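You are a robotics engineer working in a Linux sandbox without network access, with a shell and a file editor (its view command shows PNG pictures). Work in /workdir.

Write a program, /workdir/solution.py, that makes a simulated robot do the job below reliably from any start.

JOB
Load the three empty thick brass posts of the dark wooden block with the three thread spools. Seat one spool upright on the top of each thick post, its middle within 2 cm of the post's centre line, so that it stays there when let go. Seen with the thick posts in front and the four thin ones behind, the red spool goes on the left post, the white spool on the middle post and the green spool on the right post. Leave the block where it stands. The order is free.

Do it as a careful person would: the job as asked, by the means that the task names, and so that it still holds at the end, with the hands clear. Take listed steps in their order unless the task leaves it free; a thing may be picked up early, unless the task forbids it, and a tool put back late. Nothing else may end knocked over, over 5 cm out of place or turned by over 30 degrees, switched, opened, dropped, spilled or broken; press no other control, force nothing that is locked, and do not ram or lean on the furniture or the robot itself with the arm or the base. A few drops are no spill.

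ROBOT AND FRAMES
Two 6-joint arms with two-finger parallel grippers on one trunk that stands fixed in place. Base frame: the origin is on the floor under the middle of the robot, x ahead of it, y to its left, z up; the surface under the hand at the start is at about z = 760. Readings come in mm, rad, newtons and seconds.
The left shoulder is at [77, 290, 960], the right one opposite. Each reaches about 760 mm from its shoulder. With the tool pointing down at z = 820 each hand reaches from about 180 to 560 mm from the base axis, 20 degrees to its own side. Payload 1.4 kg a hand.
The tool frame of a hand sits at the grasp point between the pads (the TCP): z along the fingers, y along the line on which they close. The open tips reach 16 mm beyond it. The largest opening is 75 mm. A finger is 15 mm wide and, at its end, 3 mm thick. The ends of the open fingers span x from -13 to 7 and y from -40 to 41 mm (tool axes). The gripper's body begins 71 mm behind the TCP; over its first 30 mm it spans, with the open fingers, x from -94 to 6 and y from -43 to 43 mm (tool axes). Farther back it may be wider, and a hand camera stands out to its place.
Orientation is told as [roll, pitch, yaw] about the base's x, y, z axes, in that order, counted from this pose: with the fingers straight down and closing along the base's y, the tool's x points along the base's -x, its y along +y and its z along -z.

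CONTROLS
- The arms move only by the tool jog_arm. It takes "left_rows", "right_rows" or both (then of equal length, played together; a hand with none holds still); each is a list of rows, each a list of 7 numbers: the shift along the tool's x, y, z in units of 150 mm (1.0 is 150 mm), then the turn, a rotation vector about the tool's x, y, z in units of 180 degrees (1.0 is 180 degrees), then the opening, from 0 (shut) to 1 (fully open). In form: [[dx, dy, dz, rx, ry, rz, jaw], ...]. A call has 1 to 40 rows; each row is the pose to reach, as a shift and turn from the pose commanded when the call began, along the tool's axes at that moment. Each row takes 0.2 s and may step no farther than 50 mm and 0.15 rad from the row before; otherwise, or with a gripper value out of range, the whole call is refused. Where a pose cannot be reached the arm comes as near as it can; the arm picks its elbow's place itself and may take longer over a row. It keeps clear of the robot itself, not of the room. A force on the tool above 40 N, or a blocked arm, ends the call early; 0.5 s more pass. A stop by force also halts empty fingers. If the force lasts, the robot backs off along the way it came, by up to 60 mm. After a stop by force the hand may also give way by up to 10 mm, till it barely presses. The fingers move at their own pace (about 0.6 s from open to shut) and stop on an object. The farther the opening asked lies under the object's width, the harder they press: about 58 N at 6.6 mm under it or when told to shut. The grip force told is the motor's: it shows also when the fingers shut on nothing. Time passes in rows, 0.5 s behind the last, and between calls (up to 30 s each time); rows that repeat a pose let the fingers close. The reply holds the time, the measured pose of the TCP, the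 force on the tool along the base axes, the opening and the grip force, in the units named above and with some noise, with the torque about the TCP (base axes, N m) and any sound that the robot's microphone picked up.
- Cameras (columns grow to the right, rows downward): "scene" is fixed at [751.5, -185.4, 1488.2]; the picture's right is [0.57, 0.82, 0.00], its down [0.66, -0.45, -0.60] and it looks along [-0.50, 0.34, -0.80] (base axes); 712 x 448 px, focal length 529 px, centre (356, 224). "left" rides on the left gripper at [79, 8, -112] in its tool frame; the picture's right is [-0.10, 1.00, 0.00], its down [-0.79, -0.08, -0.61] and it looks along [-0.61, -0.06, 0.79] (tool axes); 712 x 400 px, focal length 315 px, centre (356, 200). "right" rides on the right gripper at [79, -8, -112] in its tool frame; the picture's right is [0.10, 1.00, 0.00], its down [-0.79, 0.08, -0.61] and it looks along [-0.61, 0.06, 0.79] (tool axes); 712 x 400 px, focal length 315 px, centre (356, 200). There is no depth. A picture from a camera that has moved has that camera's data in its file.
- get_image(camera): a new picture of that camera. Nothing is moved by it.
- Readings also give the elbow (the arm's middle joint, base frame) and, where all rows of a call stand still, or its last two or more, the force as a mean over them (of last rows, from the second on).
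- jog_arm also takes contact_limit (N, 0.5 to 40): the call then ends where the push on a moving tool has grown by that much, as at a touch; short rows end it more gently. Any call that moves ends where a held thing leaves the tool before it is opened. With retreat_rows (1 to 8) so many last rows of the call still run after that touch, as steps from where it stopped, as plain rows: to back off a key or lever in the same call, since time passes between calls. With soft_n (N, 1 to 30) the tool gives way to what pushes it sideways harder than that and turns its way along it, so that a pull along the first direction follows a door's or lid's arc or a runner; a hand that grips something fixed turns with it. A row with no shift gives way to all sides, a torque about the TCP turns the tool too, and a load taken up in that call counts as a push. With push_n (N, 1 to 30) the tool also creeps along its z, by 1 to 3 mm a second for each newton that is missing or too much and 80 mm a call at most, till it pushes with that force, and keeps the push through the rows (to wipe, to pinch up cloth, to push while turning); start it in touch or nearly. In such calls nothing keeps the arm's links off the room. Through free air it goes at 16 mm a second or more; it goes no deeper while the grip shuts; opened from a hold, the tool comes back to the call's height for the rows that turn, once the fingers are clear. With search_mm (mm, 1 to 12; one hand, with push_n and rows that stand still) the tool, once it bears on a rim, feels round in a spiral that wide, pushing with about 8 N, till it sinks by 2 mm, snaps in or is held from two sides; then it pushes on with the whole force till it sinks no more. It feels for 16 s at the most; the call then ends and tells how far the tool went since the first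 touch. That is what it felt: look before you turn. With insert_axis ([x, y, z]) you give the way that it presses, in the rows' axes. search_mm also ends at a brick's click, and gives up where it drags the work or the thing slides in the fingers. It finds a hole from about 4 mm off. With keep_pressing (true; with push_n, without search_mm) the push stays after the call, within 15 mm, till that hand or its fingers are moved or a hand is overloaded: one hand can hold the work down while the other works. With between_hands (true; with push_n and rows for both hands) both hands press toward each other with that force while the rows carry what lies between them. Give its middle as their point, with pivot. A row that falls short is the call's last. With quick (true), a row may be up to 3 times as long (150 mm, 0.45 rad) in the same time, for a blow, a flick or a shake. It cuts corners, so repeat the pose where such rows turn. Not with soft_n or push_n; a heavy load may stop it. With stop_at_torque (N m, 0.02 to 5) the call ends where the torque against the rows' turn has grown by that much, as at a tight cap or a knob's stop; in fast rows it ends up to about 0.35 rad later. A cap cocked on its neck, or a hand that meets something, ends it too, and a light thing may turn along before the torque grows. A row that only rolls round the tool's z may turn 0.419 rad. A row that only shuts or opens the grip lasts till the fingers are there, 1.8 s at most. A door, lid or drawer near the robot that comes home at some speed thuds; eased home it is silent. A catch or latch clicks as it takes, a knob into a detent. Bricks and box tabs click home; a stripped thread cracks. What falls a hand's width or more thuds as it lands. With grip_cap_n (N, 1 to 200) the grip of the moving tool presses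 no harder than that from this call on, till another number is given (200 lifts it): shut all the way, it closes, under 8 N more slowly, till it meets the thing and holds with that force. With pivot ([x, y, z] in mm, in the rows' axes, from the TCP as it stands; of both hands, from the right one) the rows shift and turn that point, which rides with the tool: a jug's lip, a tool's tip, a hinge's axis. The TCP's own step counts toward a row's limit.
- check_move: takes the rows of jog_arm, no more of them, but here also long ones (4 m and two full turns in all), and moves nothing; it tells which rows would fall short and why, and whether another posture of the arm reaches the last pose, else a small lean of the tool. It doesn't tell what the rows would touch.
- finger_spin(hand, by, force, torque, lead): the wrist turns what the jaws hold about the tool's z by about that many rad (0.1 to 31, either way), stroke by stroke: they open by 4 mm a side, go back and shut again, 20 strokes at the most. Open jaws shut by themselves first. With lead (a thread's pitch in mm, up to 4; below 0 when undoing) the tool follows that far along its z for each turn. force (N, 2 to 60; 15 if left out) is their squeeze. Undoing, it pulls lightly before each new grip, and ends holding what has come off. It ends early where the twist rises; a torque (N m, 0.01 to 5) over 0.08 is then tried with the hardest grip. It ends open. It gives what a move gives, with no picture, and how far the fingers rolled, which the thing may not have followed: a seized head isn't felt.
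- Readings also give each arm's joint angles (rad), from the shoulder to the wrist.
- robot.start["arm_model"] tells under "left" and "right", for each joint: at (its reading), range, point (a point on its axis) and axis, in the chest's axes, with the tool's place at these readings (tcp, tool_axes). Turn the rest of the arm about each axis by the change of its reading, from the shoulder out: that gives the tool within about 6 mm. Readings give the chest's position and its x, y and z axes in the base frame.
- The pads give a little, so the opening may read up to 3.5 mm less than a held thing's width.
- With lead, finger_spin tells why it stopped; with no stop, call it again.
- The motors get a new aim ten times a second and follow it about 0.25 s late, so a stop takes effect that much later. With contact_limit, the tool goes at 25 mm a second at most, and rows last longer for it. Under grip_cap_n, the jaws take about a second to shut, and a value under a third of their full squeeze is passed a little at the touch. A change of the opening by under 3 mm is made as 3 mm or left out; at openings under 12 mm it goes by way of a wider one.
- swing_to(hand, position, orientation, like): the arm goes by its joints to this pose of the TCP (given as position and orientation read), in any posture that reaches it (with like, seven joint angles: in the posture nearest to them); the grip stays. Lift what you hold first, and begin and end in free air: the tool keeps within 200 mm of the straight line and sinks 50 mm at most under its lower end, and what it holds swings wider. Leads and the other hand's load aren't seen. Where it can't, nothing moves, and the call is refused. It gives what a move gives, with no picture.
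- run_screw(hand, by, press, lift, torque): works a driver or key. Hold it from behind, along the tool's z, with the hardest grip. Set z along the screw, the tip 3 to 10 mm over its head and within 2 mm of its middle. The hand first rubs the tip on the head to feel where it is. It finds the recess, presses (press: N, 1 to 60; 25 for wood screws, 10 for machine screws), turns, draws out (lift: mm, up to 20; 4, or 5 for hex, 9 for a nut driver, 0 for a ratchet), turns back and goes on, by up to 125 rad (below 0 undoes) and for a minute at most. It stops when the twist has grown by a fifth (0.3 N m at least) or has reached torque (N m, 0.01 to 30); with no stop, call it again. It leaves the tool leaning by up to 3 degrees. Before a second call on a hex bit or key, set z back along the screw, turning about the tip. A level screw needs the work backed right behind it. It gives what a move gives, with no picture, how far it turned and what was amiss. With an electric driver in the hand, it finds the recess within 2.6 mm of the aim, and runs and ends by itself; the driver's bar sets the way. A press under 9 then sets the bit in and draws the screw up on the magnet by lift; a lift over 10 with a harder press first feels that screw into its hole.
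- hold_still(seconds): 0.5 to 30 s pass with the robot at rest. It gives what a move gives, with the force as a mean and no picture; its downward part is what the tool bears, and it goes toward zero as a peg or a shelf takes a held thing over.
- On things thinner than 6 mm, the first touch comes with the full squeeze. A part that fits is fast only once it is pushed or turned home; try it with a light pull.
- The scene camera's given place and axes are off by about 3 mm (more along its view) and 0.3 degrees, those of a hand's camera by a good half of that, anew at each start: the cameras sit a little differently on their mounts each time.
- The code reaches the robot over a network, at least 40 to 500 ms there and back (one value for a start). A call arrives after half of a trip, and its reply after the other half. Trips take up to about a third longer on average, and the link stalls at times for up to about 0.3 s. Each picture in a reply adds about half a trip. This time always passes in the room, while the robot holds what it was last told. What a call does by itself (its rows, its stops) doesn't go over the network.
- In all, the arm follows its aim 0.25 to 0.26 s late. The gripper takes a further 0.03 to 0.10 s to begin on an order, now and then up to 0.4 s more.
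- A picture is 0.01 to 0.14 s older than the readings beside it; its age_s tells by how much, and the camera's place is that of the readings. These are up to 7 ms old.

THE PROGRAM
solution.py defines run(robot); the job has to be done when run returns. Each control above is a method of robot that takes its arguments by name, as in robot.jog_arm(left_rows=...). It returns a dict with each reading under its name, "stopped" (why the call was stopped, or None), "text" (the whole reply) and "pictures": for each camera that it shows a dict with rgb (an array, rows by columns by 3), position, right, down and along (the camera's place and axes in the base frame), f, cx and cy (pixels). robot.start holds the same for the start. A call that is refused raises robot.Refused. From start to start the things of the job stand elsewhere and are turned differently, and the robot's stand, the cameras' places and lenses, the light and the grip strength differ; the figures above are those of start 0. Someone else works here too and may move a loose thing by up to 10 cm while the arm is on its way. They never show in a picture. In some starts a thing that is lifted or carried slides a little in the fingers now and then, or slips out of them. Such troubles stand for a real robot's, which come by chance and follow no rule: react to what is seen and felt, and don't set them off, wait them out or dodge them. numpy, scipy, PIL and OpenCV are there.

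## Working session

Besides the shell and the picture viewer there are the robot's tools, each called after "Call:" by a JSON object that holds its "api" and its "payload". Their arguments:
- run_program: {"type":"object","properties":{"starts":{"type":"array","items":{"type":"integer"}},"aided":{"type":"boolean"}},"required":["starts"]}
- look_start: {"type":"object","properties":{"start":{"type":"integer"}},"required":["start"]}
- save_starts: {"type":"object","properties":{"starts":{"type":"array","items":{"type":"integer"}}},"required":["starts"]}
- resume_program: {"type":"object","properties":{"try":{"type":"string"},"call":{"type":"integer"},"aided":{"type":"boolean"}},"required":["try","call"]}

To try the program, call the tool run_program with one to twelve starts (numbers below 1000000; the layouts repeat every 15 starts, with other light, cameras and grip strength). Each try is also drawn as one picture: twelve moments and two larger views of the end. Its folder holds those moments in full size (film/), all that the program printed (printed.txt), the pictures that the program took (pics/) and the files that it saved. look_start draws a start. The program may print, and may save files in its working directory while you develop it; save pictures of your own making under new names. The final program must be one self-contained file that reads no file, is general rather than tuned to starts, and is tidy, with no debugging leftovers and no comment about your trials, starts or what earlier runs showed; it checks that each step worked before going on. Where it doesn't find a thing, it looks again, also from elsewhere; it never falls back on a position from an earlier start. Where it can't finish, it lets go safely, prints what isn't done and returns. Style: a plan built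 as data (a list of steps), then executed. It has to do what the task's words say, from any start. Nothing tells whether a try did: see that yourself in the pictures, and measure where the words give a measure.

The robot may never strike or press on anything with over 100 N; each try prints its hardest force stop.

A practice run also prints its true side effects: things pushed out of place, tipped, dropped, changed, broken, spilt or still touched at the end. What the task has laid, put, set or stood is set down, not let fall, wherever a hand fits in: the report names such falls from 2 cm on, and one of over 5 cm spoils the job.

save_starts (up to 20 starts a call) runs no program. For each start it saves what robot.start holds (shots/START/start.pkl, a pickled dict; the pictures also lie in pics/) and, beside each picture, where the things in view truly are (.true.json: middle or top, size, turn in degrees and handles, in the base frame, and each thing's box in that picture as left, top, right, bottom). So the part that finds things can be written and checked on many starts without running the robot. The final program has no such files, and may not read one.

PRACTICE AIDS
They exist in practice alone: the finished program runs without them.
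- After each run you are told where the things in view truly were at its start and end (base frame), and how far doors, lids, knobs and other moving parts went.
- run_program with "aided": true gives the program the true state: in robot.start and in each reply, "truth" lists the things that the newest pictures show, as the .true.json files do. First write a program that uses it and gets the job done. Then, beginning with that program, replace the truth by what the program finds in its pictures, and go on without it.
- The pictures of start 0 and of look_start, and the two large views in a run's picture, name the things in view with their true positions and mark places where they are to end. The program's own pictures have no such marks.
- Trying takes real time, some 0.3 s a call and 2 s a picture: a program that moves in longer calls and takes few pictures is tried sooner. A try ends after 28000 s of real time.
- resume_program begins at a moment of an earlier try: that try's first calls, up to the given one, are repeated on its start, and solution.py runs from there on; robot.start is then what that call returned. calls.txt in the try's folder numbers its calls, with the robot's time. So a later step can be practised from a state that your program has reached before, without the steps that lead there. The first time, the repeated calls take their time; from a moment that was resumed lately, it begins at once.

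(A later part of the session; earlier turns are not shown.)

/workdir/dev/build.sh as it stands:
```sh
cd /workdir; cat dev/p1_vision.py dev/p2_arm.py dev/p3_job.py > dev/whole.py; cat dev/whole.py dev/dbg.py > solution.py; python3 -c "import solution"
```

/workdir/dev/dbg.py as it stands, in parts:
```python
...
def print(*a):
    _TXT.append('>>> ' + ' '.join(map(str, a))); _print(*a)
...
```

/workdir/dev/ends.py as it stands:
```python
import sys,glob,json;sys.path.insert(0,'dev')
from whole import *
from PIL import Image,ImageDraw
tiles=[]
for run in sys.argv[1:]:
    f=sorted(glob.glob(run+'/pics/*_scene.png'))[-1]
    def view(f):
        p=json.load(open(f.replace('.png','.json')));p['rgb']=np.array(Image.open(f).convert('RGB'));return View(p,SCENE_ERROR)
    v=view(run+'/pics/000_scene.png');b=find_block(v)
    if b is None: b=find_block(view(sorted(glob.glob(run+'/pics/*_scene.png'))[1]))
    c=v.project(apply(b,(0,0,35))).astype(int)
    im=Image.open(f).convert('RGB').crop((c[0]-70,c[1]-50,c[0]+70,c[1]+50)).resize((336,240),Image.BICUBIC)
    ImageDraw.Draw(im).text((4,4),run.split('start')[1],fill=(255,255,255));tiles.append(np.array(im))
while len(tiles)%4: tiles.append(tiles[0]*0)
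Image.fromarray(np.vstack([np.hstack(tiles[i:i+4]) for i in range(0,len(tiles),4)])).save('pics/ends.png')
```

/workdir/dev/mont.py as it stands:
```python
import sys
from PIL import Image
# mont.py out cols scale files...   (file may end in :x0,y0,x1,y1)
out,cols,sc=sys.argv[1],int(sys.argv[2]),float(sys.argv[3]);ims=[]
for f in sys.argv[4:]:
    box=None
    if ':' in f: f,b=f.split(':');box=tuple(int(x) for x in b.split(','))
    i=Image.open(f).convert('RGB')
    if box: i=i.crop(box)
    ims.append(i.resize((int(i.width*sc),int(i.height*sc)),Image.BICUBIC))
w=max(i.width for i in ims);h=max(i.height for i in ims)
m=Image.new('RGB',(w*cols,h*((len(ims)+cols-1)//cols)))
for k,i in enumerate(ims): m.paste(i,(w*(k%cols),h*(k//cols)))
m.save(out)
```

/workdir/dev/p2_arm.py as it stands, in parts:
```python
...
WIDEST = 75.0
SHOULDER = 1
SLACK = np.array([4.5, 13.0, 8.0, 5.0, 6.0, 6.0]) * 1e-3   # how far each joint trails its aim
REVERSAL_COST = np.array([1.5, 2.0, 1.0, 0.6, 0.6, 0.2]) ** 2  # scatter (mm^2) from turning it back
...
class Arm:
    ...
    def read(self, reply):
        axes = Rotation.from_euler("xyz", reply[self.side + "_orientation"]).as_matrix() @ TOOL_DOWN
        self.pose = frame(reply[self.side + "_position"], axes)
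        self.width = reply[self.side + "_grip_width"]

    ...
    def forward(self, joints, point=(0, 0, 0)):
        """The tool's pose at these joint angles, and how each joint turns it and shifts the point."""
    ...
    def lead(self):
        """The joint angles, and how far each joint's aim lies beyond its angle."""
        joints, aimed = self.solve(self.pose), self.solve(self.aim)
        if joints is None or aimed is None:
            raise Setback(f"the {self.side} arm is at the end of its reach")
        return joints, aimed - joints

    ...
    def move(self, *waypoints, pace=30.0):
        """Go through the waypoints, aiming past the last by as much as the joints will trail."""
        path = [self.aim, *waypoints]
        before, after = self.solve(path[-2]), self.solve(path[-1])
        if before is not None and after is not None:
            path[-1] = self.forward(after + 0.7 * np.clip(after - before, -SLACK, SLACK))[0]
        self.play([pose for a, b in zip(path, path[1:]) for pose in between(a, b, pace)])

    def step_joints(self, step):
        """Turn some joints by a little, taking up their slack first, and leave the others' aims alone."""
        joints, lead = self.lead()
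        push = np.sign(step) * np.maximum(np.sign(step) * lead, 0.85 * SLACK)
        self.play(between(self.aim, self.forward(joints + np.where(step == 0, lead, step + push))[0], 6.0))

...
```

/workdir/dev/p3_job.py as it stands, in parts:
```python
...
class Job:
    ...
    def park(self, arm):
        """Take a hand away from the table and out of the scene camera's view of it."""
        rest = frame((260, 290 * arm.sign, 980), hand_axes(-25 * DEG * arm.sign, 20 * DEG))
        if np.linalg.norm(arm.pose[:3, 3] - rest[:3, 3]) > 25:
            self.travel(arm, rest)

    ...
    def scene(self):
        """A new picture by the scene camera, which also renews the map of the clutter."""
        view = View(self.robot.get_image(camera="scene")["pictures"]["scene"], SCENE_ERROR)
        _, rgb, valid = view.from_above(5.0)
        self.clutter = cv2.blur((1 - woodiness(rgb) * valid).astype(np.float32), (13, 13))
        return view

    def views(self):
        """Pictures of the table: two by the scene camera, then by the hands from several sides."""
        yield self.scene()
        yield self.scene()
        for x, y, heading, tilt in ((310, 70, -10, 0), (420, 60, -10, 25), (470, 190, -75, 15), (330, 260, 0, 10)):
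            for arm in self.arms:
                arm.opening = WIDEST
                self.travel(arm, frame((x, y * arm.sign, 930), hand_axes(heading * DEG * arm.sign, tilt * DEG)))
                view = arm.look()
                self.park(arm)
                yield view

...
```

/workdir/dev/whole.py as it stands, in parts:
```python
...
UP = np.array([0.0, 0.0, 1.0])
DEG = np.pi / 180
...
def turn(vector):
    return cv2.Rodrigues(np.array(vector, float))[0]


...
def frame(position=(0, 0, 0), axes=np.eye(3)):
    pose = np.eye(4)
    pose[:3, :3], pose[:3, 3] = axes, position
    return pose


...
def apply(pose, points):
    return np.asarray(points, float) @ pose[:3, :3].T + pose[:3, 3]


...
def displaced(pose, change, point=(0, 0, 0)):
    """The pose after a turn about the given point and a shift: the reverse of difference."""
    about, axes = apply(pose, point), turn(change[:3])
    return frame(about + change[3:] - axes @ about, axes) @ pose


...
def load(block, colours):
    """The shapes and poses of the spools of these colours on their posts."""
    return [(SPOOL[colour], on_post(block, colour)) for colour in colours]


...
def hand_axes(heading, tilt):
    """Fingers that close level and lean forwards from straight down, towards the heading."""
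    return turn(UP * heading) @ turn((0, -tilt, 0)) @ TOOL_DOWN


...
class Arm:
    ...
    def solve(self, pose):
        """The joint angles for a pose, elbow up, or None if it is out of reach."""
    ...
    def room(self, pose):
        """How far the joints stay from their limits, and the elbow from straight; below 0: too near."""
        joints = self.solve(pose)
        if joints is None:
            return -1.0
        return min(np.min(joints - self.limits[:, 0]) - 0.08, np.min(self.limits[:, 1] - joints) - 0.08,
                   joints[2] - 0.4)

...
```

View /workdir/pics/m.png

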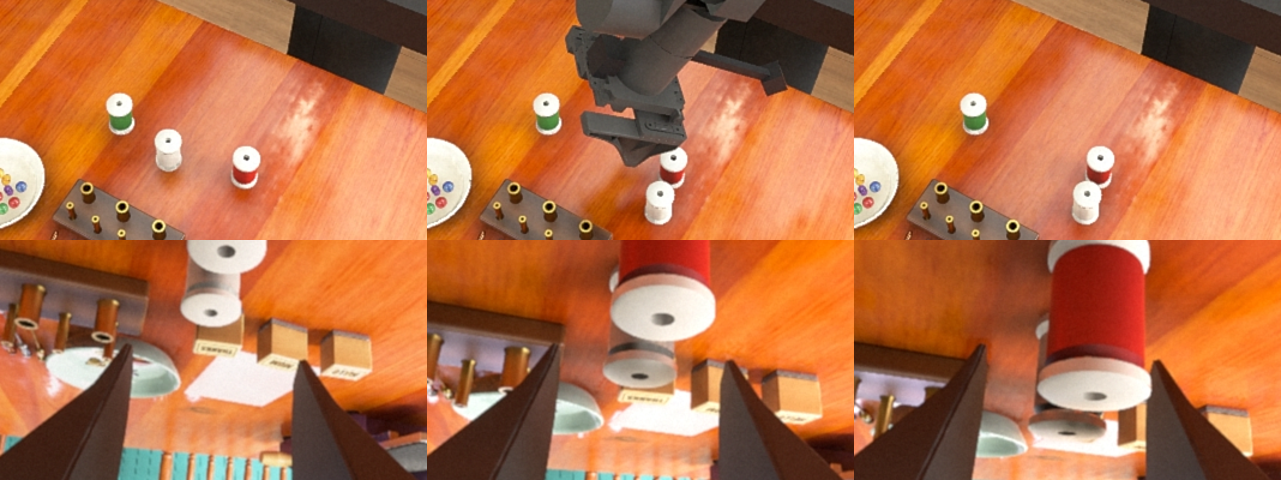

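Call:
{"api": "run_program", "payload": {"starts": [208,209,210,211,212,213,214], "aided": false}}

```text
start 208: the program ran to its end; ended at 143 s after 99 calls; force stops 0; side effects: none; picture: runs/021_start208/film.png
truly, at the start (base frame, mm): thread spool middle [422.0, 173.0, 781.0], turned 125.0 degrees; stick pin stand middle [552.0, 12.0, 780.0], turned -90.0 degrees; thread spool middle [448.0, 21.0, 781.0], turned -74.0 degrees; thread spool middle [425.0, -85.0, 781.0], turned -175.0 degrees; rubber stamp middle [545.0, 221.0, 774.0], turned -87.0 degrees; rubber stamp middle [549.0, 173.0, 774.0], turned -98.0 degrees; rubber stamp middle [545.0, 125.0, 774.0], turned -84.0 degrees; glass bead middle [562.0, -133.0, 768.0], turned -90.0 degrees; glass bead middle [563.0, -102.0, 768.0], turned -90.0 degrees; glass bead middle [564.0, -120.0, 770.0], turned 11.0 degrees; glass bead middle [573.0, -110.0, 770.0], turned 69.0 degrees; bead dish middle [575.0, -125.0, 770.0], turned -90.0 degrees; glass bead middle [577.0, -152.0, 770.0], turned -55.0 degrees; glass bead middle [581.0, -98.0, 768.0], turned -90.0 degrees; sponge middle [450.0, 450.0, 776.0]; glass bead middle [581.0, -139.0, 768.0], turned -90.0 degrees
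truly, at the end (base frame, mm): thread spool middle [541.0, 53.0, 817.0], turned 110.0 degrees; stick pin stand middle [552.0, 12.0, 780.0], turned -90.0 degrees; thread spool middle [542.0, 12.0, 817.0], turned -70.0 degrees; thread spool middle [541.0, -30.0, 817.0], turned -176.0 degrees; sponge middle [450.0, 450.0, 776.0]; spray bottle trigger middle [482.0, 558.0, 985.0], turned to -0.0 degrees (shut 0.0, open 20.0); rubber stamp middle [545.0, 221.0, 774.0], turned -87.0 degrees; tassel chain middle [557.0, -356.0, 764.0], turned to 0.0 degrees (shut 0.0, open 75.0); rubber stamp middle [549.0, 173.0, 774.0], turned -98.0 degrees; tassel chain middle [561.0, -347.0, 764.0], turned to 0.0 degrees (shut 0.0, open 75.0); tassel chain middle [555.0, -376.0, 764.0], turned to 0.0 degrees (shut 0.0, open 75.0); tassel chain middle [559.0, -365.0, 764.0], turned to 0.0 degrees (shut 0.0, open 75.0); tassel chain middle [557.0, -385.0, 764.0], turned to 0.0 degrees (shut 0.0, open 75.0); tassel chain middle [555.0, -404.0, 764.0], turned to 0.0 degrees (shut 0.0, open 75.0); tassel chain middle [558.0, -395.0, 764.0], turned to 0.0 degrees (shut 0.0, open 75.0); clasp swivel middle [521.0, -471.0, 761.0], turned to 0.0 degrees (shut 0.0, open 360.0)
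truly, parts that move: tassel chain turns from 0 (shut) to 75 (open) degrees: 0 at the start, 0 to 0 on the way, 0 at the end; tassel chain turns from 0 (shut) to 75 (open) degrees: 0 at the start, 0 to 0 on the way, 0 at the end; tassel chain turns from 0 (shut) to 75 (open) degrees: 0 at the start, 0 to 0 on the way, 0 at the end; tassel chain turns from 0 (shut) to 75 (open) degrees: 0 at the start, 0 to 0 on the way, 0 at the end; tassel chain turns from 0 (shut) to 75 (open) degrees: 0 at the start, 0 to 0 on the way, 0 at the end; tassel chain turns from 0 (shut) to 75 (open) degrees: 0 at the start, 0 to 0 on the way, 0 at the end; tassel chain turns from 0 (shut) to 75 (open) degrees: 0 at the start, 0 to 0 on the way, 0 at the end; clasp swivel turns from 0 (shut) to 360 (open) degrees: 0 at the start, 0 to 0 on the way, 0 at the end
All three spools are seated.

start 209: the program ran to its end; ended at 134 s after 95 calls; force stops 0; side effects: none; picture: runs/021_start209/film.png
truly, at the start (base frame, mm): thread spool middle [417.0, 48.0, 781.0], turned -154.0 degrees; stick pin stand middle [552.0, -38.0, 780.0], turned -90.0 degrees; thread spool middle [433.0, -3.0, 781.0], turned 20.0 degrees; thread spool middle [443.0, -85.0, 781.0], turned 122.0 degrees; sponge middle [450.0, 400.0, 776.0]; spray bottle middle [500.0, 540.0, 895.0], turned 60.0 degrees; glass bead middle [563.0, -152.0, 768.0], turned -90.0 degrees; glass bead middle [564.0, -170.0, 770.0], turned 11.0 degrees; glass bead middle [562.0, -183.0, 768.0], turned -90.0 degrees; glass bead middle [573.0, -160.0, 770.0], turned 69.0 degrees; bead dish middle [575.0, -175.0, 770.0], turned -90.0 degrees; glass bead middle [577.0, -202.0, 770.0], turned -55.0 degrees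; glass bead middle [581.0, -148.0, 768.0], turned -90.0 degrees; glass bead middle [581.0, -189.0, 768.0], turned -90.0 degrees; glass bead middle [584.0, -167.0, 768.0], turned -90.0 degrees; glass bead middle [592.0, -154.0, 768.0], turned -90.0 degrees
truly, at the end (base frame, mm): thread spool middle [541.0, 5.0, 817.0], turned -150.0 degrees; stick pin stand middle [552.0, -38.0, 780.0], turned -90.0 degrees; thread spool middle [540.0, -38.0, 817.0], turned -71.0 degrees; thread spool middle [540.0, -80.0, 817.0], turned 125.0 degrees; sponge middle [450.0, 400.0, 776.0]; spray bottle trigger middle [482.0, 508.0, 985.0], turned to -0.0 degrees (shut 0.0, open 20.0); spray bottle middle [500.0, 540.0, 895.0], turned 60.0 degrees; rubber stamp middle [545.0, 171.0, 774.0], turned -87.0 degrees; glass bead middle [562.0, -183.0, 768.0], turned -90.0 degrees; tassel chain middle [557.0, -406.0, 764.0], turned to 0.0 degrees (shut 0.0, open 75.0); tassel chain middle [561.0, -397.0, 764.0], turned to 0.0 degrees (shut 0.0, open 75.0); tassel chain middle [559.0, -415.0, 764.0], turned to 0.0 degrees (shut 0.0, open 75.0); glass bead middle [564.0, -170.0, 770.0], turned 11.0 degrees; tassel chain middle [555.0, -426.0, 764.0], turned to 0.0 degrees (shut 0.0, open 75.0); glass bead middle [577.0, -202.0, 770.0], turned -55.0 degrees; rubber stamp middle [549.0, 123.0, 774.0], turned -98.0 degrees
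truly, parts that move: tassel chain turns from 0 (shut) to 75 (open) degrees: 0 at the start, 0 to 0 on the way, 0 at the end; tassel chain turns from 0 (shut) to 75 (open) degrees: 0 at the start, 0 to 0 on the way, 0 at the end; tassel chain turns from 0 (shut) to 75 (open) degrees: 0 at the start, 0 to 0 on the way, 0 at the end; tassel chain turns from 0 (shut) to 75 (open) degrees: 0 at the start, 0 to 0 on the way, 0 at the end; tassel chain turns from 0 (shut) to 75 (open) degrees: 0 at the start, 0 to 0 on the way, 0 at the end; tassel chain turns from 0 (shut) to 75 (open) degrees: 0 at the start, 0 to 0 on the way, 0 at the end; spray bottle trigger turns from 0 (shut) to 20 (open) degrees: -0 at the start, -0 to -0 on the way, -0 at the end
All three spools are seated.

start 210: the program ran to its end; ended at 130 s after 94 calls; force stops 0; side effects: none; picture: runs/021_start210/film.png
truly, at the start (base frame, mm): thread spool middle [436.0, 167.0, 781.0], turned 50.0 degrees; stick pin stand middle [533.0, 17.0, 780.0], turned -84.0 degrees; thread spool middle [434.0, 58.0, 781.0], turned 52.0 degrees; thread spool middle [428.0, -6.0, 781.0], turned -30.0 degrees; rubber stamp middle [545.0, 221.0, 774.0], turned -87.0 degrees; rubber stamp middle [549.0, 173.0, 774.0], turned -98.0 degrees; rubber stamp middle [545.0, 125.0, 774.0], turned -84.0 degrees; glass bead middle [562.0, -132.0, 768.0], turned -90.0 degrees; glass bead middle [563.0, -102.0, 768.0], turned -90.0 degrees; glass bead middle [564.0, -120.0, 770.0], turned 11.0 degrees; glass bead middle [573.0, -110.0, 770.0], turned 69.0 degrees; bead dish middle [575.0, -125.0, 770.0], turned -90.0 degrees; glass bead middle [577.0, -152.0, 770.0], turned -55.0 degrees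; glass bead middle [581.0, -98.0, 768.0], turned -90.0 degrees; glass bead middle [581.0, -139.0, 768.0], turned -90.0 degrees; glass bead middle [584.0, -117.0, 768.0], turned -90.0 degrees
truly, at the end (base frame, mm): thread spool middle [517.0, 57.0, 817.0], turned 36.0 degrees; stick pin stand middle [533.0, 17.0, 780.0], turned -84.0 degrees; thread spool middle [522.0, 16.0, 817.0], turned 40.0 degrees; thread spool middle [528.0, -26.0, 817.0], turned -28.0 degrees; sponge middle [450.0, 450.0, 776.0]; spray bottle trigger middle [482.0, 558.0, 985.0], turned to -0.0 degrees (shut 0.0, open 20.0); rubber stamp middle [545.0, 221.0, 774.0], turned -87.0 degrees; tassel chain middle [557.0, -356.0, 764.0], turned to 0.0 degrees (shut 0.0, open 75.0); tassel chain middle [561.0, -347.0, 764.0], turned to 0.0 degrees (shut 0.0, open 75.0); rubber stamp middle [549.0, 173.0, 774.0], turned -98.0 degrees; tassel chain middle [555.0, -376.0, 764.0], turned to 0.0 degrees (shut 0.0, open 75.0); tassel chain middle [559.0, -365.0, 764.0], turned to 0.0 degrees (shut 0.0, open 75.0); tassel chain middle [557.0, -385.0, 764.0], turned to 0.0 degrees (shut 0.0, open 75.0); tassel chain middle [555.0, -404.0, 764.0], turned to 0.0 degrees (shut 0.0, open 75.0); tassel chain middle [558.0, -395.0, 764.0], turned to 0.0 degrees (shut 0.0, open 75.0); clasp swivel middle [521.0, -471.0, 761.0], turned to 0.0 degrees (shut 0.0, open 360.0)
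truly, parts that move: spray bottle trigger turns from 0 (shut) to 20 (open) degrees: -0 at the start, -0 to -0 on the way, -0 at the end; tassel chain turns from 0 (shut) to 75 (open) degrees: 0 at the start, 0 to 0 on the way, 0 at the end; tassel chain turns from 0 (shut) to 75 (open) degrees: 0 at the start, 0 to 0 on the way, 0 at the end; tassel chain turns from 0 (shut) to 75 (open) degrees: 0 at the start, 0 to 0 on the way, 0 at the end; tassel chain turns from 0 (shut) to 75 (open) degrees: 0 at the start, 0 to 0 on the way, 0 at the end; tassel chain turns from 0 (shut) to 75 (open) degrees: 0 at the start, 0 to 0 on the way, 0 at the end; clasp swivel turns from 0 (shut) to 360 (open) degrees: 0 at the start, 0 to 0 on the way, 0 at the end; tassel chain turns from 0 (shut) to 75 (open) degrees: 0 at the start, 0 to 0 on the way, 0 at the end
Setback: the white spool is no longer where it was.
All three spools are seated.

start 211: the program ran to its end; ended at 151 s after 89 calls; force stops 0; side effects: none; picture: runs/021_start211/film.png
truly, at the start (base frame, mm): thread spool middle [387.0, 78.0, 781.0], turned -28.0 degrees; stick pin stand middle [502.0, -38.0, 780.0], turned -90.0 degrees; thread spool middle [402.0, 6.0, 781.0], turned -118.0 degrees; thread spool middle [400.0, -89.0, 781.0], turned 180.0 degrees; spray bottle trigger middle [432.0, 508.0, 985.0], turned to -0.0 degrees (shut 0.0, open 20.0); spray bottle middle [450.0, 540.0, 895.0], turned 60.0 degrees; sponge middle [400.0, 400.0, 776.0]; glass bead middle [513.0, -152.0, 768.0], turned -90.0 degrees; glass bead middle [514.0, -170.0, 770.0], turned 11.0 degrees; glass bead middle [512.0, -183.0, 768.0], turned -90.0 degrees; glass bead middle [523.0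, -160.0, 770.0], turned 69.0 degrees; bead dish middle [525.0, -175.0, 770.0], turned -90.0 degrees; glass bead middle [531.0, -148.0, 768.0], turned -90.0 degrees; glass bead middle [527.0, -202.0, 770.0], turned -55.0 degrees; glass bead middle [534.0, -167.0, 768.0], turned -90.0 degrees; glass bead middle [531.0, -189.0, 768.0], turned -90.0 degrees
truly, at the end (base frame, mm): thread spool middle [491.0, 4.0, 817.0], turned -33.0 degrees; stick pin stand middle [502.0, -38.0, 780.0], turned -90.0 degrees; thread spool middle [492.0, -38.0, 817.0], turned -120.0 degrees; thread spool middle [492.0, -79.0, 817.0], turned -180.0 degrees; sponge middle [400.0, 400.0, 776.0]; spray bottle trigger middle [432.0, 508.0, 985.0], turned to -0.0 degrees (shut 0.0, open 20.0); rubber stamp middle [495.0, 171.0, 774.0], turned -87.0 degrees; spray bottle middle [450.0, 540.0, 895.0], turned 60.0 degrees; glass bead middle [512.0, -183.0, 768.0], turned -90.0 degrees; tassel chain middle [511.0, -397.0, 764.0], turned to 0.0 degrees (shut 0.0, open 75.0); tassel chain middle [507.0, -406.0, 764.0], turned to 0.0 degrees (shut 0.0, open 75.0); glass bead middle [514.0, -170.0, 770.0], turned 11.0 degrees; glass bead middle [527.0, -202.0, 770.0], turned -55.0 degrees; tassel chain middle [509.0, -415.0, 764.0], turned to 0.0 degrees (shut 0.0, open 75.0); tassel chain middle [505.0, -426.0, 764.0], turned to 0.0 degrees (shut 0.0, open 75.0); card blank middle [538.0, -295.0, 760.0], turned -88.0 degrees
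truly, parts that move: spray bottle trigger turns from 0 (shut) to 20 (open) degrees: -0 at the start, -0 to -0 on the way, -0 at the end; tassel chain turns from 0 (shut) to 75 (open) degrees: 0 at the start, 0 to 0 on the way, 0 at the end; tassel chain turns from 0 (shut) to 75 (open) degrees: 0 at the start, 0 to 0 on the way, 0 at the end; tassel chain turns from 0 (shut) to 75 (open) degrees: 0 at the start, 0 to 0 on the way, 0 at the end; tassel chain turns from 0 (shut) to 75 (open) degrees: 0 at the start, 0 to 0 on the way, 0 at the end
All three spools are seated.

start 212: the program ran to its end; ended at 178 s after 98 calls; force stops 0; side effects: none; picture: runs/021_start212/film.png
truly, at the start (base frame, mm): thread spool middle [400.0, 90.0, 781.0], turned 111.0 degrees; stick pin stand middle [502.0, 12.0, 780.0], turned -90.0 degrees; thread spool middle [404.0, 28.0, 781.0], turned 46.0 degrees; thread spool middle [381.0, -113.0, 781.0], turned -79.0 degrees; glass bead middle [514.0, -120.0, 770.0], turned 11.0 degrees; glass bead middle [512.0, -132.0, 768.0], turned -90.0 degrees; glass bead middle [513.0, -102.0, 768.0], turned -90.0 degrees; glass bead middle [523.0, -110.0, 770.0], turned 69.0 degrees; bead dish middle [525.0, -125.0, 770.0], turned -90.0 degrees; glass bead middle [527.0, -152.0, 770.0], turned -55.0 degrees; glass bead middle [531.0, -98.0, 768.0], turned -90.0 degrees; glass bead middle [531.0, -139.0, 768.0], turned -90.0 degrees; glass bead middle [534.0, -117.0, 768.0], turned -90.0 degrees; rubber stamp middle [495.0, 125.0, 774.0], turned -84.0 degrees; rubber stamp middle [499.0, 173.0, 774.0], turned -98.0 degrees; glass bead middle [542.0, -104.0, 768.0], turned -90.0 degrees
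truly, at the end (base frame, mm): thread spool middle [490.0, 54.0, 817.0], turned 86.0 degrees; stick pin stand middle [502.0, 12.0, 780.0], turned -90.0 degrees; thread spool middle [491.0, 12.0, 817.0], turned 29.0 degrees; thread spool middle [491.0, -30.0, 817.0], turned -68.0 degrees; sponge middle [400.0, 450.0, 776.0]; spray bottle trigger middle [432.0, 558.0, 985.0], turned to -0.0 degrees (shut 0.0, open 20.0); rubber stamp middle [495.0, 221.0, 774.0], turned -87.0 degrees; tassel chain middle [507.0, -356.0, 764.0], turned to 0.0 degrees (shut 0.0, open 75.0); tassel chain middle [511.0, -347.0, 764.0], turned to 0.0 degrees (shut 0.0, open 75.0); rubber stamp middle [499.0, 173.0, 774.0], turned -98.0 degrees; tassel chain middle [505.0, -376.0, 764.0], turned to 0.0 degrees (shut 0.0, open 75.0); tassel chain middle [509.0, -365.0, 764.0], turned to 0.0 degrees (shut 0.0, open 75.0); tassel chain middle [507.0, -385.0, 764.0], turned to 0.0 degrees (shut 0.0, open 75.0); tassel chain middle [508.0, -395.0, 764.0], turned to 0.0 degrees (shut 0.0, open 75.0); tassel chain middle [505.0, -404.0, 764.0], turned to 0.0 degrees (shut 0.0, open 75.0); tassel chain middle [526.0, -357.0, 764.0], turned to 0.0 degrees (shut 0.0, open 75.0)
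truly, parts that move: tassel chain turns from 0 (shut) to 75 (open) degrees: 0 at the start, 0 to 0 on the way, 0 at the end; tassel chain turns from 0 (shut) to 75 (open) degrees: 0 at the start, 0 to 0 on the way, 0 at the end; tassel chain turns from 0 (shut) to 75 (open) degrees: 0 at the start, 0 to 0 on the way, 0 at the end; tassel chain turns from 0 (shut) to 75 (open) degrees: 0 at the start, 0 to 0 on the way, 0 at the end; tassel chain turns from 0 (shut) to 75 (open) degrees: 0 at the start, 0 to 0 on the way, 0 at the end; tassel chain turns from 0 (shut) to 75 (open) degrees: 0 at the start, 0 to 0 on the way, 0 at the end; tassel chain turns from 0 (shut) to 75 (open) degrees: 0 at the start, 0 to 0 on the way, 0 at the end; tassel chain turns from 0 (shut) to 75 (open) degrees: 0 at the start, 0 to 0 on the way, 0 at the end
All three spools are seated.

start 213: the program ran to its end; ended at 135 s after 86 calls; force stops 0; side effects: none; picture: runs/021_start213/film.png
truly, at the start (base frame, mm): thread spool middle [359.0, 121.0, 781.0], turned -54.0 degrees; stick pin stand middle [452.0, -38.0, 780.0], turned -90.0 degrees; thread spool middle [363.0, 63.0, 781.0], turned 35.0 degrees; thread spool middle [358.0, -69.0, 781.0], turned -37.0 degrees; rubber stamp middle [445.0, 75.0, 774.0], turned -84.0 degrees; rubber stamp middle [449.0, 123.0, 774.0], turned -98.0 degrees; rubber stamp middle [445.0, 171.0, 774.0], turned -87.0 degrees; glass bead middle [463.0, -152.0, 768.0], turned -90.0 degrees; glass bead middle [464.0, -170.0, 770.0], turned 11.0 degrees; glass bead middle [462.0, -183.0, 768.0], turned -90.0 degrees; glass bead middle [473.0, -160.0, 770.0], turned 69.0 degrees; glass bead middle [481.0, -148.0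, 768.0], turned -90.0 degrees; bead dish middle [475.0, -175.0, 770.0], turned -90.0 degrees; glass bead middle [484.0, -167.0, 768.0], turned -90.0 degrees; glass bead middle [477.0, -202.0, 770.0], turned -55.0 degrees; glass bead middle [481.0, -189.0, 768.0], turned -90.0 degrees
truly, at the end (base frame, mm): thread spool middle [442.0, 4.0, 817.0], turned -60.0 degrees; stick pin stand middle [452.0, -38.0, 780.0], turned -90.0 degrees; thread spool middle [441.0, -39.0, 817.0], turned 9.0 degrees; thread spool middle [441.0, -79.0, 817.0], turned -19.0 degrees; sponge middle [350.0, 400.0, 776.0]; spray bottle trigger middle [382.0, 508.0, 985.0], turned to -0.0 degrees (shut 0.0, open 20.0); rubber stamp middle [445.0, 171.0, 774.0], turned -87.0 degrees; glass bead middle [462.0, -183.0, 768.0], turned -90.0 degrees; tassel chain middle [461.0, -397.0, 764.0], turned to 0.0 degrees (shut 0.0, open 75.0); glass bead middle [477.0, -202.0, 770.0], turned -55.0 degrees; spray bottle middle [400.0, 540.0, 895.0], turned 60.0 degrees; tassel chain middle [457.0, -406.0, 764.0], turned to 0.0 degrees (shut 0.0, open 75.0); glass bead middle [464.0, -170.0, 770.0], turned 11.0 degrees; card blank middle [488.0, -295.0, 760.0], turned -88.0 degrees; tassel chain middle [459.0, -415.0, 764.0], turned to 0.0 degrees (shut 0.0, open 75.0); glass bead middle [481.0, -189.0, 768.0], turned -90.0 degrees
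truly, parts that move: tassel chain turns from 0 (shut) to 75 (open) degrees: 0 at the start, 0 to 0 on the way, 0 at the end; tassel chain turns from 0 (shut) to 75 (open) degrees: 0 at the start, 0 to 0 on the way, 0 at the end; tassel chain turns from 0 (shut) to 75 (open) degrees: 0 at the start, 0 to 0 on the way, 0 at the end; tassel chain turns from 0 (shut) to 75 (open) degrees: 0 at the start, 0 to 0 on the way, 0 at the end; spray bottle trigger turns from 0 (shut) to 20 (open) degrees: -0 at the start, -0 to -0 on the way, -0 at the end
All three spools are seated.

start 214: the program ran to its end; ended at 173 s after 116 calls; force stops 0; side effects: none; picture: runs/021_start214/film.png
truly, at the start (base frame, mm): thread spool middle [363.0, 82.0, 781.0], turned -103.0 degrees; stick pin stand middle [452.0, -38.0, 780.0], turned -90.0 degrees; thread spool middle [350.0, 8.0, 781.0], turned 105.0 degrees; thread spool middle [353.0, -142.0, 781.0], turned -96.0 degrees; glass bead middle [462.0, -183.0, 768.0], turned -90.0 degrees; glass bead middle [464.0, -170.0, 770.0], turned 11.0 degrees; glass bead middle [463.0, -152.0, 768.0], turned -90.0 degrees; glass bead middle [473.0, -160.0, 770.0], turned 69.0 degrees; glass bead middle [477.0, -202.0, 770.0], turned -55.0 degrees; bead dish middle [475.0, -175.0, 770.0], turned -90.0 degrees; glass bead middle [481.0, -189.0, 768.0], turned -90.0 degrees; glass bead middle [484.0, -167.0, 768.0], turned -90.0 degrees; glass bead middle [481.0, -148.0, 768.0], turned -90.0 degrees; glass bead middle [494.0, -189.0, 770.0], turned 38.0 degrees; glass bead middle [497.0, -166.0, 770.0], turned -82.0 degrees; glass bead middle [492.0, -154.0, 768.0], turned -90.0 degrees
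truly, at the end (base frame, mm): thread spool middle [440.0, 5.0, 817.0], turned -96.0 degrees; stick pin stand middle [452.0, -38.0, 780.0], turned -90.0 degrees; thread spool middle [441.0, -38.0, 817.0], turned 96.0 degrees; thread spool middle [440.0, -81.0, 817.0], turned -80.0 degrees; sponge middle [350.0, 400.0, 776.0]; rubber stamp middle [445.0, 171.0, 774.0], turned -87.0 degrees; tassel chain middle [461.0, -397.0, 764.0], turned to 0.0 degrees (shut 0.0, open 75.0); glass bead middle [462.0, -183.0, 768.0], turned -90.0 degrees; tassel chain middle [457.0, -406.0, 764.0], turned to 0.0 degrees (shut 0.0, open 75.0); glass bead middle [477.0, -202.0, 770.0], turned -55.0 degrees; card blank middle [488.0, -295.0, 760.0], turned -88.0 degrees; tassel chain middle [459.0, -415.0, 764.0], turned to 0.0 degrees (shut 0.0, open 75.0); glass bead middle [464.0, -170.0, 770.0], turned 11.0 degrees; spray bottle middle [400.0, 540.0, 895.0], turned 60.0 degrees; tassel chain middle [455.0, -426.0, 764.0], turned to 0.0 degrees (shut 0.0, open 75.0); glass bead middle [481.0, -189.0, 768.0], turned -90.0 degrees
truly, parts that move: tassel chain turns from 0 (shut) to 75 (open) degrees: 0 at the start, 0 to 0 on the way, 0 at the end; tassel chain turns from 0 (shut) to 75 (open) degrees: 0 at the start, 0 to 0 on the way, 0 at the end; tassel chain turns from 0 (shut) to 75 (open) degrees: 0 at the start, 0 to 0 on the way, 0 at the end; tassel chain turns from 0 (shut) to 75 (open) degrees: 0 at the start, 0 to 0 on the way, 0 at the end; tassel chain turns from 0 (shut) to 75 (open) degrees: 0 at the start, 0 to 0 on the way, 0 at the end; spray bottle trigger turns from 0 (shut) to 20 (open) degrees: -0 at the start, -0 to -0 on the way, -0 at the end; tassel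 pack lid turns from 0 (shut) to 168 (open) degrees: -0 at the start, -0 to -0 on the way, -0 at the end; tassel chain turns from 0 (shut) to 75 (open) degrees: 0 at the start, 0 to 0 on the way, 0 at the end
All three spools are seated.
```

```bash
cd /workdir; python3 dev/ends.py runs/021_start*; for r in runs/02[01]_start*; do echo "${r#*start} $(ls $r/pics | grep png | grep -v ^000 | sed 's/.*_\(.\).*/\1/' | tr -d '\n')"; done
```

```text
200 ssssrrrrrrrrrrsslllllllllssrrrrrrrrrrrs
201 ssllllllllllsslllllllllssrrrrrrrrrrrs
202 ssrrrrrrrrrsslllllllllssrrrrrrrrrs
203 ssllllllllllssllllllllllssrrrrrrrrrs
204 sslllllllllssllllllllllssrrrrrrrrrs
205 ssllllllllllsslllllllllllssrrrrrrrrrrrrs
206 ssllllllllllsslllllllllssrrrrrrrrrs
207 ssssrrrsslllllllllllsslllllllllllllssrrrrrrrrrs
208 ssrrrrrrrrrsslllllllllllssrrrrrrrrrrrs
209 ssrrrrrrrrrrsslllllllllssrrrrrrrrrs
210 sssslllllllllsslllllllllllssrrrrrrrrrs
211 ssrrrrrrrrrsslllllllllssrrrrrrrrrs
212 ssrrrrrrrrrssllllllllllllssrrrrrrrrrs
213 ssrrrrrrrrrsslllllllllssrrrrrrrrrs
214 sslsrrrrrrrrrsslslllllllllsslsrrrrrrrrrrrsslrl
```

View /workdir/pics/ends.png

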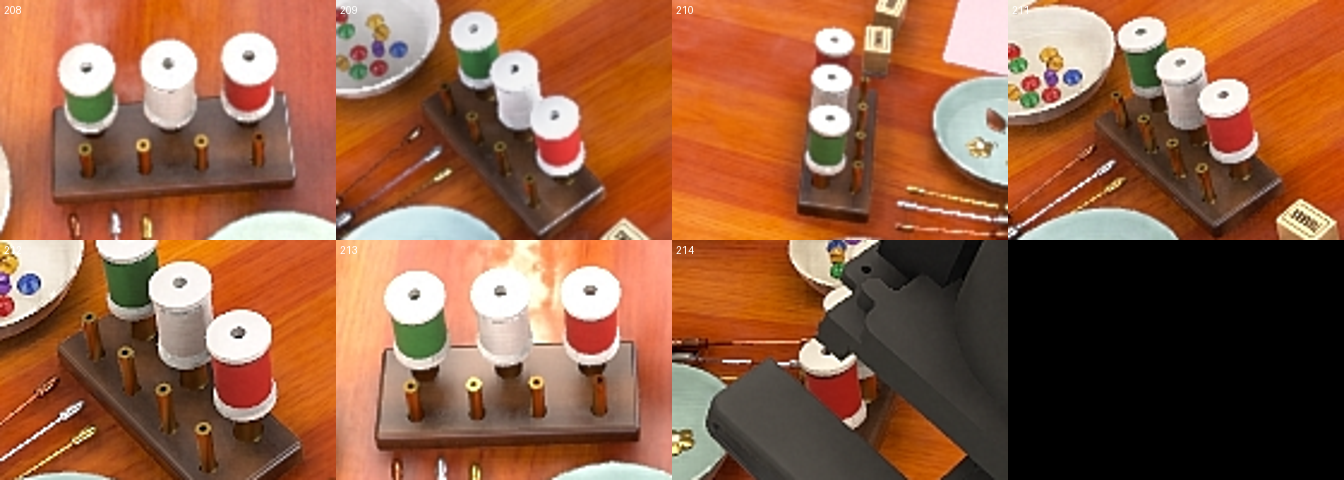

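```bash
cd /workdir; r=runs/021_start214; ls $r/film | tr '\n' ' '; cat $r/pics/000_scene.json; echo; python3 dev/mont.py pics/m.png 2 0.85 $r/pics/000_scene.png $r/pics/003_scene.png $(ls $r/pics/*_left.png | tail -1) $(ls $r/pics/*_right.png | tail -1); python3 - <<'E'
import json,glob,numpy as np
P=[json.load(open(f))['position'] for f in glob.glob('/workdir/shots/*/pics/000_scene.json')+glob.glob('/workdir/runs/0[12]*/pics/000_scene.json')]
P=np.unique(np.round(P),axis=0);print(len(P));print(np.percentile(P,[0,5,25,50,75,95,100],axis=0))
print(P[np.argsort(P[:,0])][:14].tolist())
E
```

```text
00_0s.png 01_12s.png 02_30s.png 03_48s.png 04_59s.png 05_73s.png 06_85s.png 07_99s.png 08_113s.png 09_132s.png 10_150s.png 11_173s.png {"position": [206.3, 548.2, 1305.1], "right": [-0.9939, -0.1104, 0.0], "down": [-0.0613, 0.5517, -0.8318], "along": [0.0918, -0.8267, -0.5551], "f": 615.4, "cx": 356.0, "cy": 224.0, "age_s": 0.063}
58
[[-120.   -776.   1286.  ]
 [ 398.   -569.7  1297.1 ]
 [ 737.75 -173.25 1349.25]
 [ 817.5     9.5  1438.  ]
 [ 875.75  396.   1518.  ]
 [ 971.    666.2  1622.95]
 [1158.    777.   1746.  ]]
[[-120.0, -179.0, 1532.0], [206.0, 548.0, 1305.0], [347.0, -561.0, 1300.0], [407.0, 741.0, 1570.0], [488.0, 609.0, 1540.0], [504.0, -773.0, 1615.0], [581.0, 760.0, 1365.0], [593.0, -776.0, 1568.0], [681.0, 10.0, 1509.0], [717.0, -168.0, 1535.0], [724.0, 468.0, 1521.0], [725.0, -64.0, 1496.0], [730.0, -319.0, 1448.0], [730.0, 429.0, 1326.0]]
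```

View /workdir/pics/m.png

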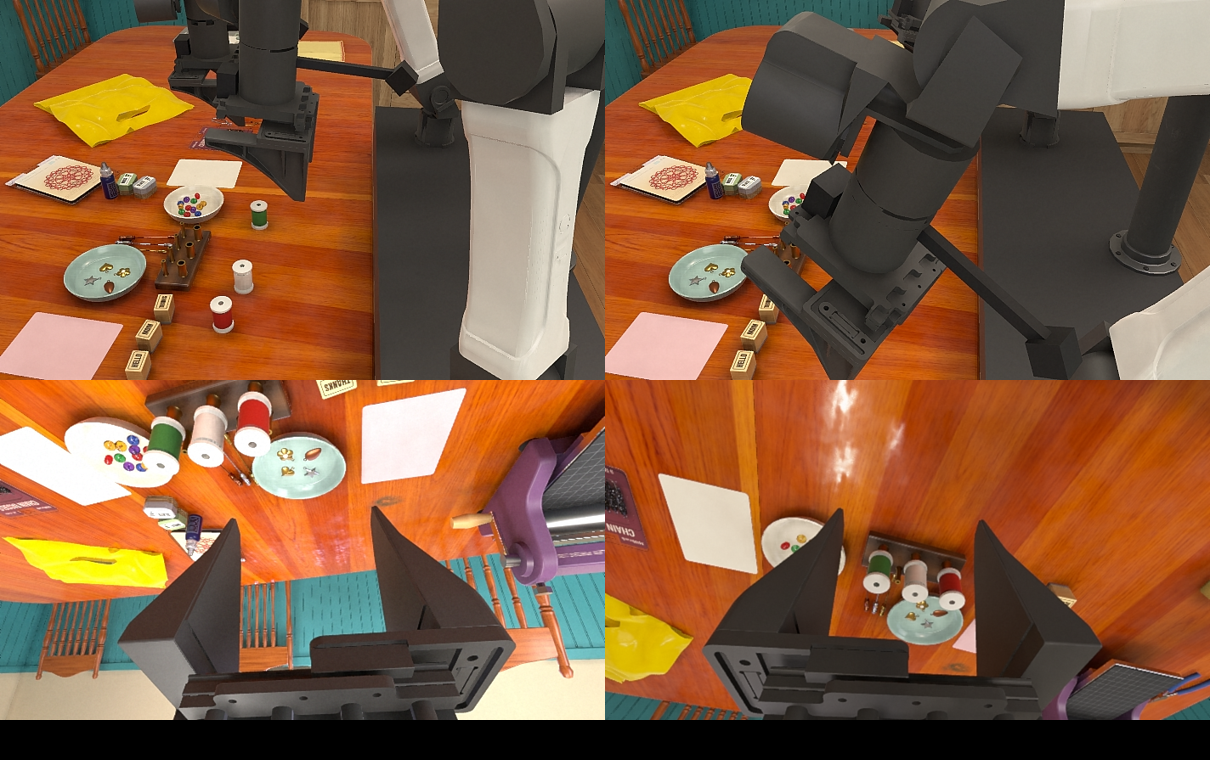

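```bash
cd /workdir; cp solution.py dev/final_v1.py; cat > dev/g6.py <<'E'
import sys,glob,json,pickle;sys.path.insert(0,'dev')
from whole import *
np.set_printoptions(precision=2,suppress=True,linewidth=190)
class R: pass
r=R();r.start=pickle.load(open('shots/0/start.pkl','rb'));arms=[Arm(r,'left'),Arm(r,'right')]
print(arms[0].points,arms[0].limits)
def rest(arm,swing):
    base=arm.points[0]*(1,1,0)
    return displaced(frame((260, 290 * arm.sign, 980), hand_axes(-25 * DEG * arm.sign, 20 * DEG)),np.zeros(6)) if swing==0 else frame(base)@frame(axes=turn(UP*swing*arm.sign*DEG))@frame(-base)@rest(arm,0)
for s in (0,30,45,60): print(s,rest(arms[0],s)[:3,3],arms[0].room(rest(arms[0],s)),arms[1].room(rest(arms[1],s)),arms[0].solve(rest(arms[0],s)))
HAND=np.array([(x,y,z) for x in (-90,0,40) for y in (-50,50) for z in (0,-60,-130,-200,-270)],float)
cams={}
for f in sorted(glob.glob('shots/*/pics/000_scene.json')+glob.glob('runs/0[12]*/pics/000_scene.json')):
    cams.setdefault(tuple(np.round(json.load(open(f))['position'])),f.split('/')[1])
for eye,n in sorted(cams.items())[:16]:
    eye=np.array(eye);o=[]
    for arm in arms:
        for s in (0,30,60):
            p=apply(rest(arm,s),HAND);p=p[p[:,2]<eye[2]-10]
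            sh=eye+(p-eye)*((eye[2]-790)/(eye[2]-p[:,2]))[:,None]
            o.append(round(np.hypot(sh[:,0]-430,sh[:,1]).min()))
    print(n,eye,o)
E
python3 dev/g6.py
```

```text
[[  60.16  299.99  919.2 ]
 [  77.46  289.98  960.1 ]
 [ 133.75  257.27 1215.9 ]
 [ 349.83  132.13 1251.7 ]
 [ 384.32  112.22 1177.9 ]
 [ 350.13  131.73 1142.4 ]] [[-2.58  3.02]
 [-1.54  2.06]
 [ 0.03  3.05]
 [-1.54  1.54]
 [ 0.03  3.11]
 [-2.06  2.06]]
0 [260. 290. 980.] 0.36328903460620593 0.3635699789595908 [ 0.02 -0.43  2.15  1.09  1.43 -0.4 ]
30 [238.22 391.26 980.  ] 0.36328903460457457 0.36356997896121285 [-0.51 -0.43  2.15  1.09  1.43 -0.4 ]
45 [208.53 434.23 980.  ] 0.36328903460456213 0.3635699789612235 [-0.77 -0.43  2.15  1.09  1.43 -0.4 ]
60 [168.73 468.06 980.  ] 0.363289034602945 0.36356997895957816 [-1.03 -0.43  2.15  1.09  1.43 -0.4 ]
020_start204 [-120. -179. 1532.] [380, 514, 613, 232, 402, 507]
021_start214 [ 206.  548. 1305.] [56, 38, 202, 718, 831, 946]
22 [ 347. -561. 1300.] [757, 867, 984, 100, 195, 457]
15 [ 407.  741. 1570.] [146, 221, 405, 603, 712, 812]
011_start9 [ 488.  609. 1540.] [191, 295, 492, 581, 702, 804]
33 [ 504. -773. 1615.] [597, 710, 808, 178, 257, 436]
29 [ 581.  760. 1365.] [212, 277, 467, 813, 912, 1024]
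021_start210 [ 593. -776. 1568.] [640, 746, 846, 199, 275, 461]
010_start7 [ 681.   10. 1509.] [406, 563, 686, 412, 571, 691]
010_start2 [ 717. -168. 1535.] [464, 623, 727, 363, 502, 647]
20 [ 724.  468. 1521.] [307, 405, 586, 580, 711, 813]
016_start3 [ 725.  -64. 1496.] [449, 607, 719, 407, 557, 687]
21 [ 730. -319. 1448.] [575, 713, 819, 358, 476, 642]
021_start212 [ 730.  429. 1326.] [393, 484, 668, 768, 862, 977]
020_start207 [ 737.  122. 1482.] [400, 543, 680, 479, 638, 744]
020_start203 [ 740.  653. 1327.] [343, 415, 606, 859, 956, 1071]
```

```bash
cd /workdir; python3 - <<'E'
def edit(p,a,b):
    s=open(p).read(); assert s.count(a)==1,a; open(p,'w').write(s.replace(a,b))
edit('dev/p2_arm.py','''    def step_joints(self, step):''','''    def swing(self, angle):
        """Turn the whole arm outwards about its base."""
        joints, step = self.lead()[0], -np.eye(6)[BASE] * angle
        self.move(*(self.forward(joints + share * step)[0] for share in np.linspace(0, 1, 13)[1:]))

    def step_joints(self, step):''')
edit('dev/p2_arm.py','SHOULDER = 1\n','BASE, SHOULDER = 0, 1\n')
edit('dev/p3_job.py','''        """Pictures of the table: two by the scene camera, then by the hands from several sides."""
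        yield self.scene()
        yield self.scene()
''','''        """Pictures of the table: by the scene camera, again with the arm that is nearer to it swung
        back, and then by the hands from several sides."""
        view = self.scene()
        yield view
        nearer = min(self.arms, key=lambda arm: np.linalg.norm(arm.pose[:3, 3] - view.eye))
        nearer.swing(60 * DEG)
        view = self.scene()
        nearer.swing(-60 * DEG)
        yield view
''')
edit('dev/p3_job.py','"""Take a hand away from the table and out of the scene camera\'s view of it."""','"""Take a hand away from the things, to a place beside the trunk."""')
E
sh dev/build.sh
```

```text
(no output)
```

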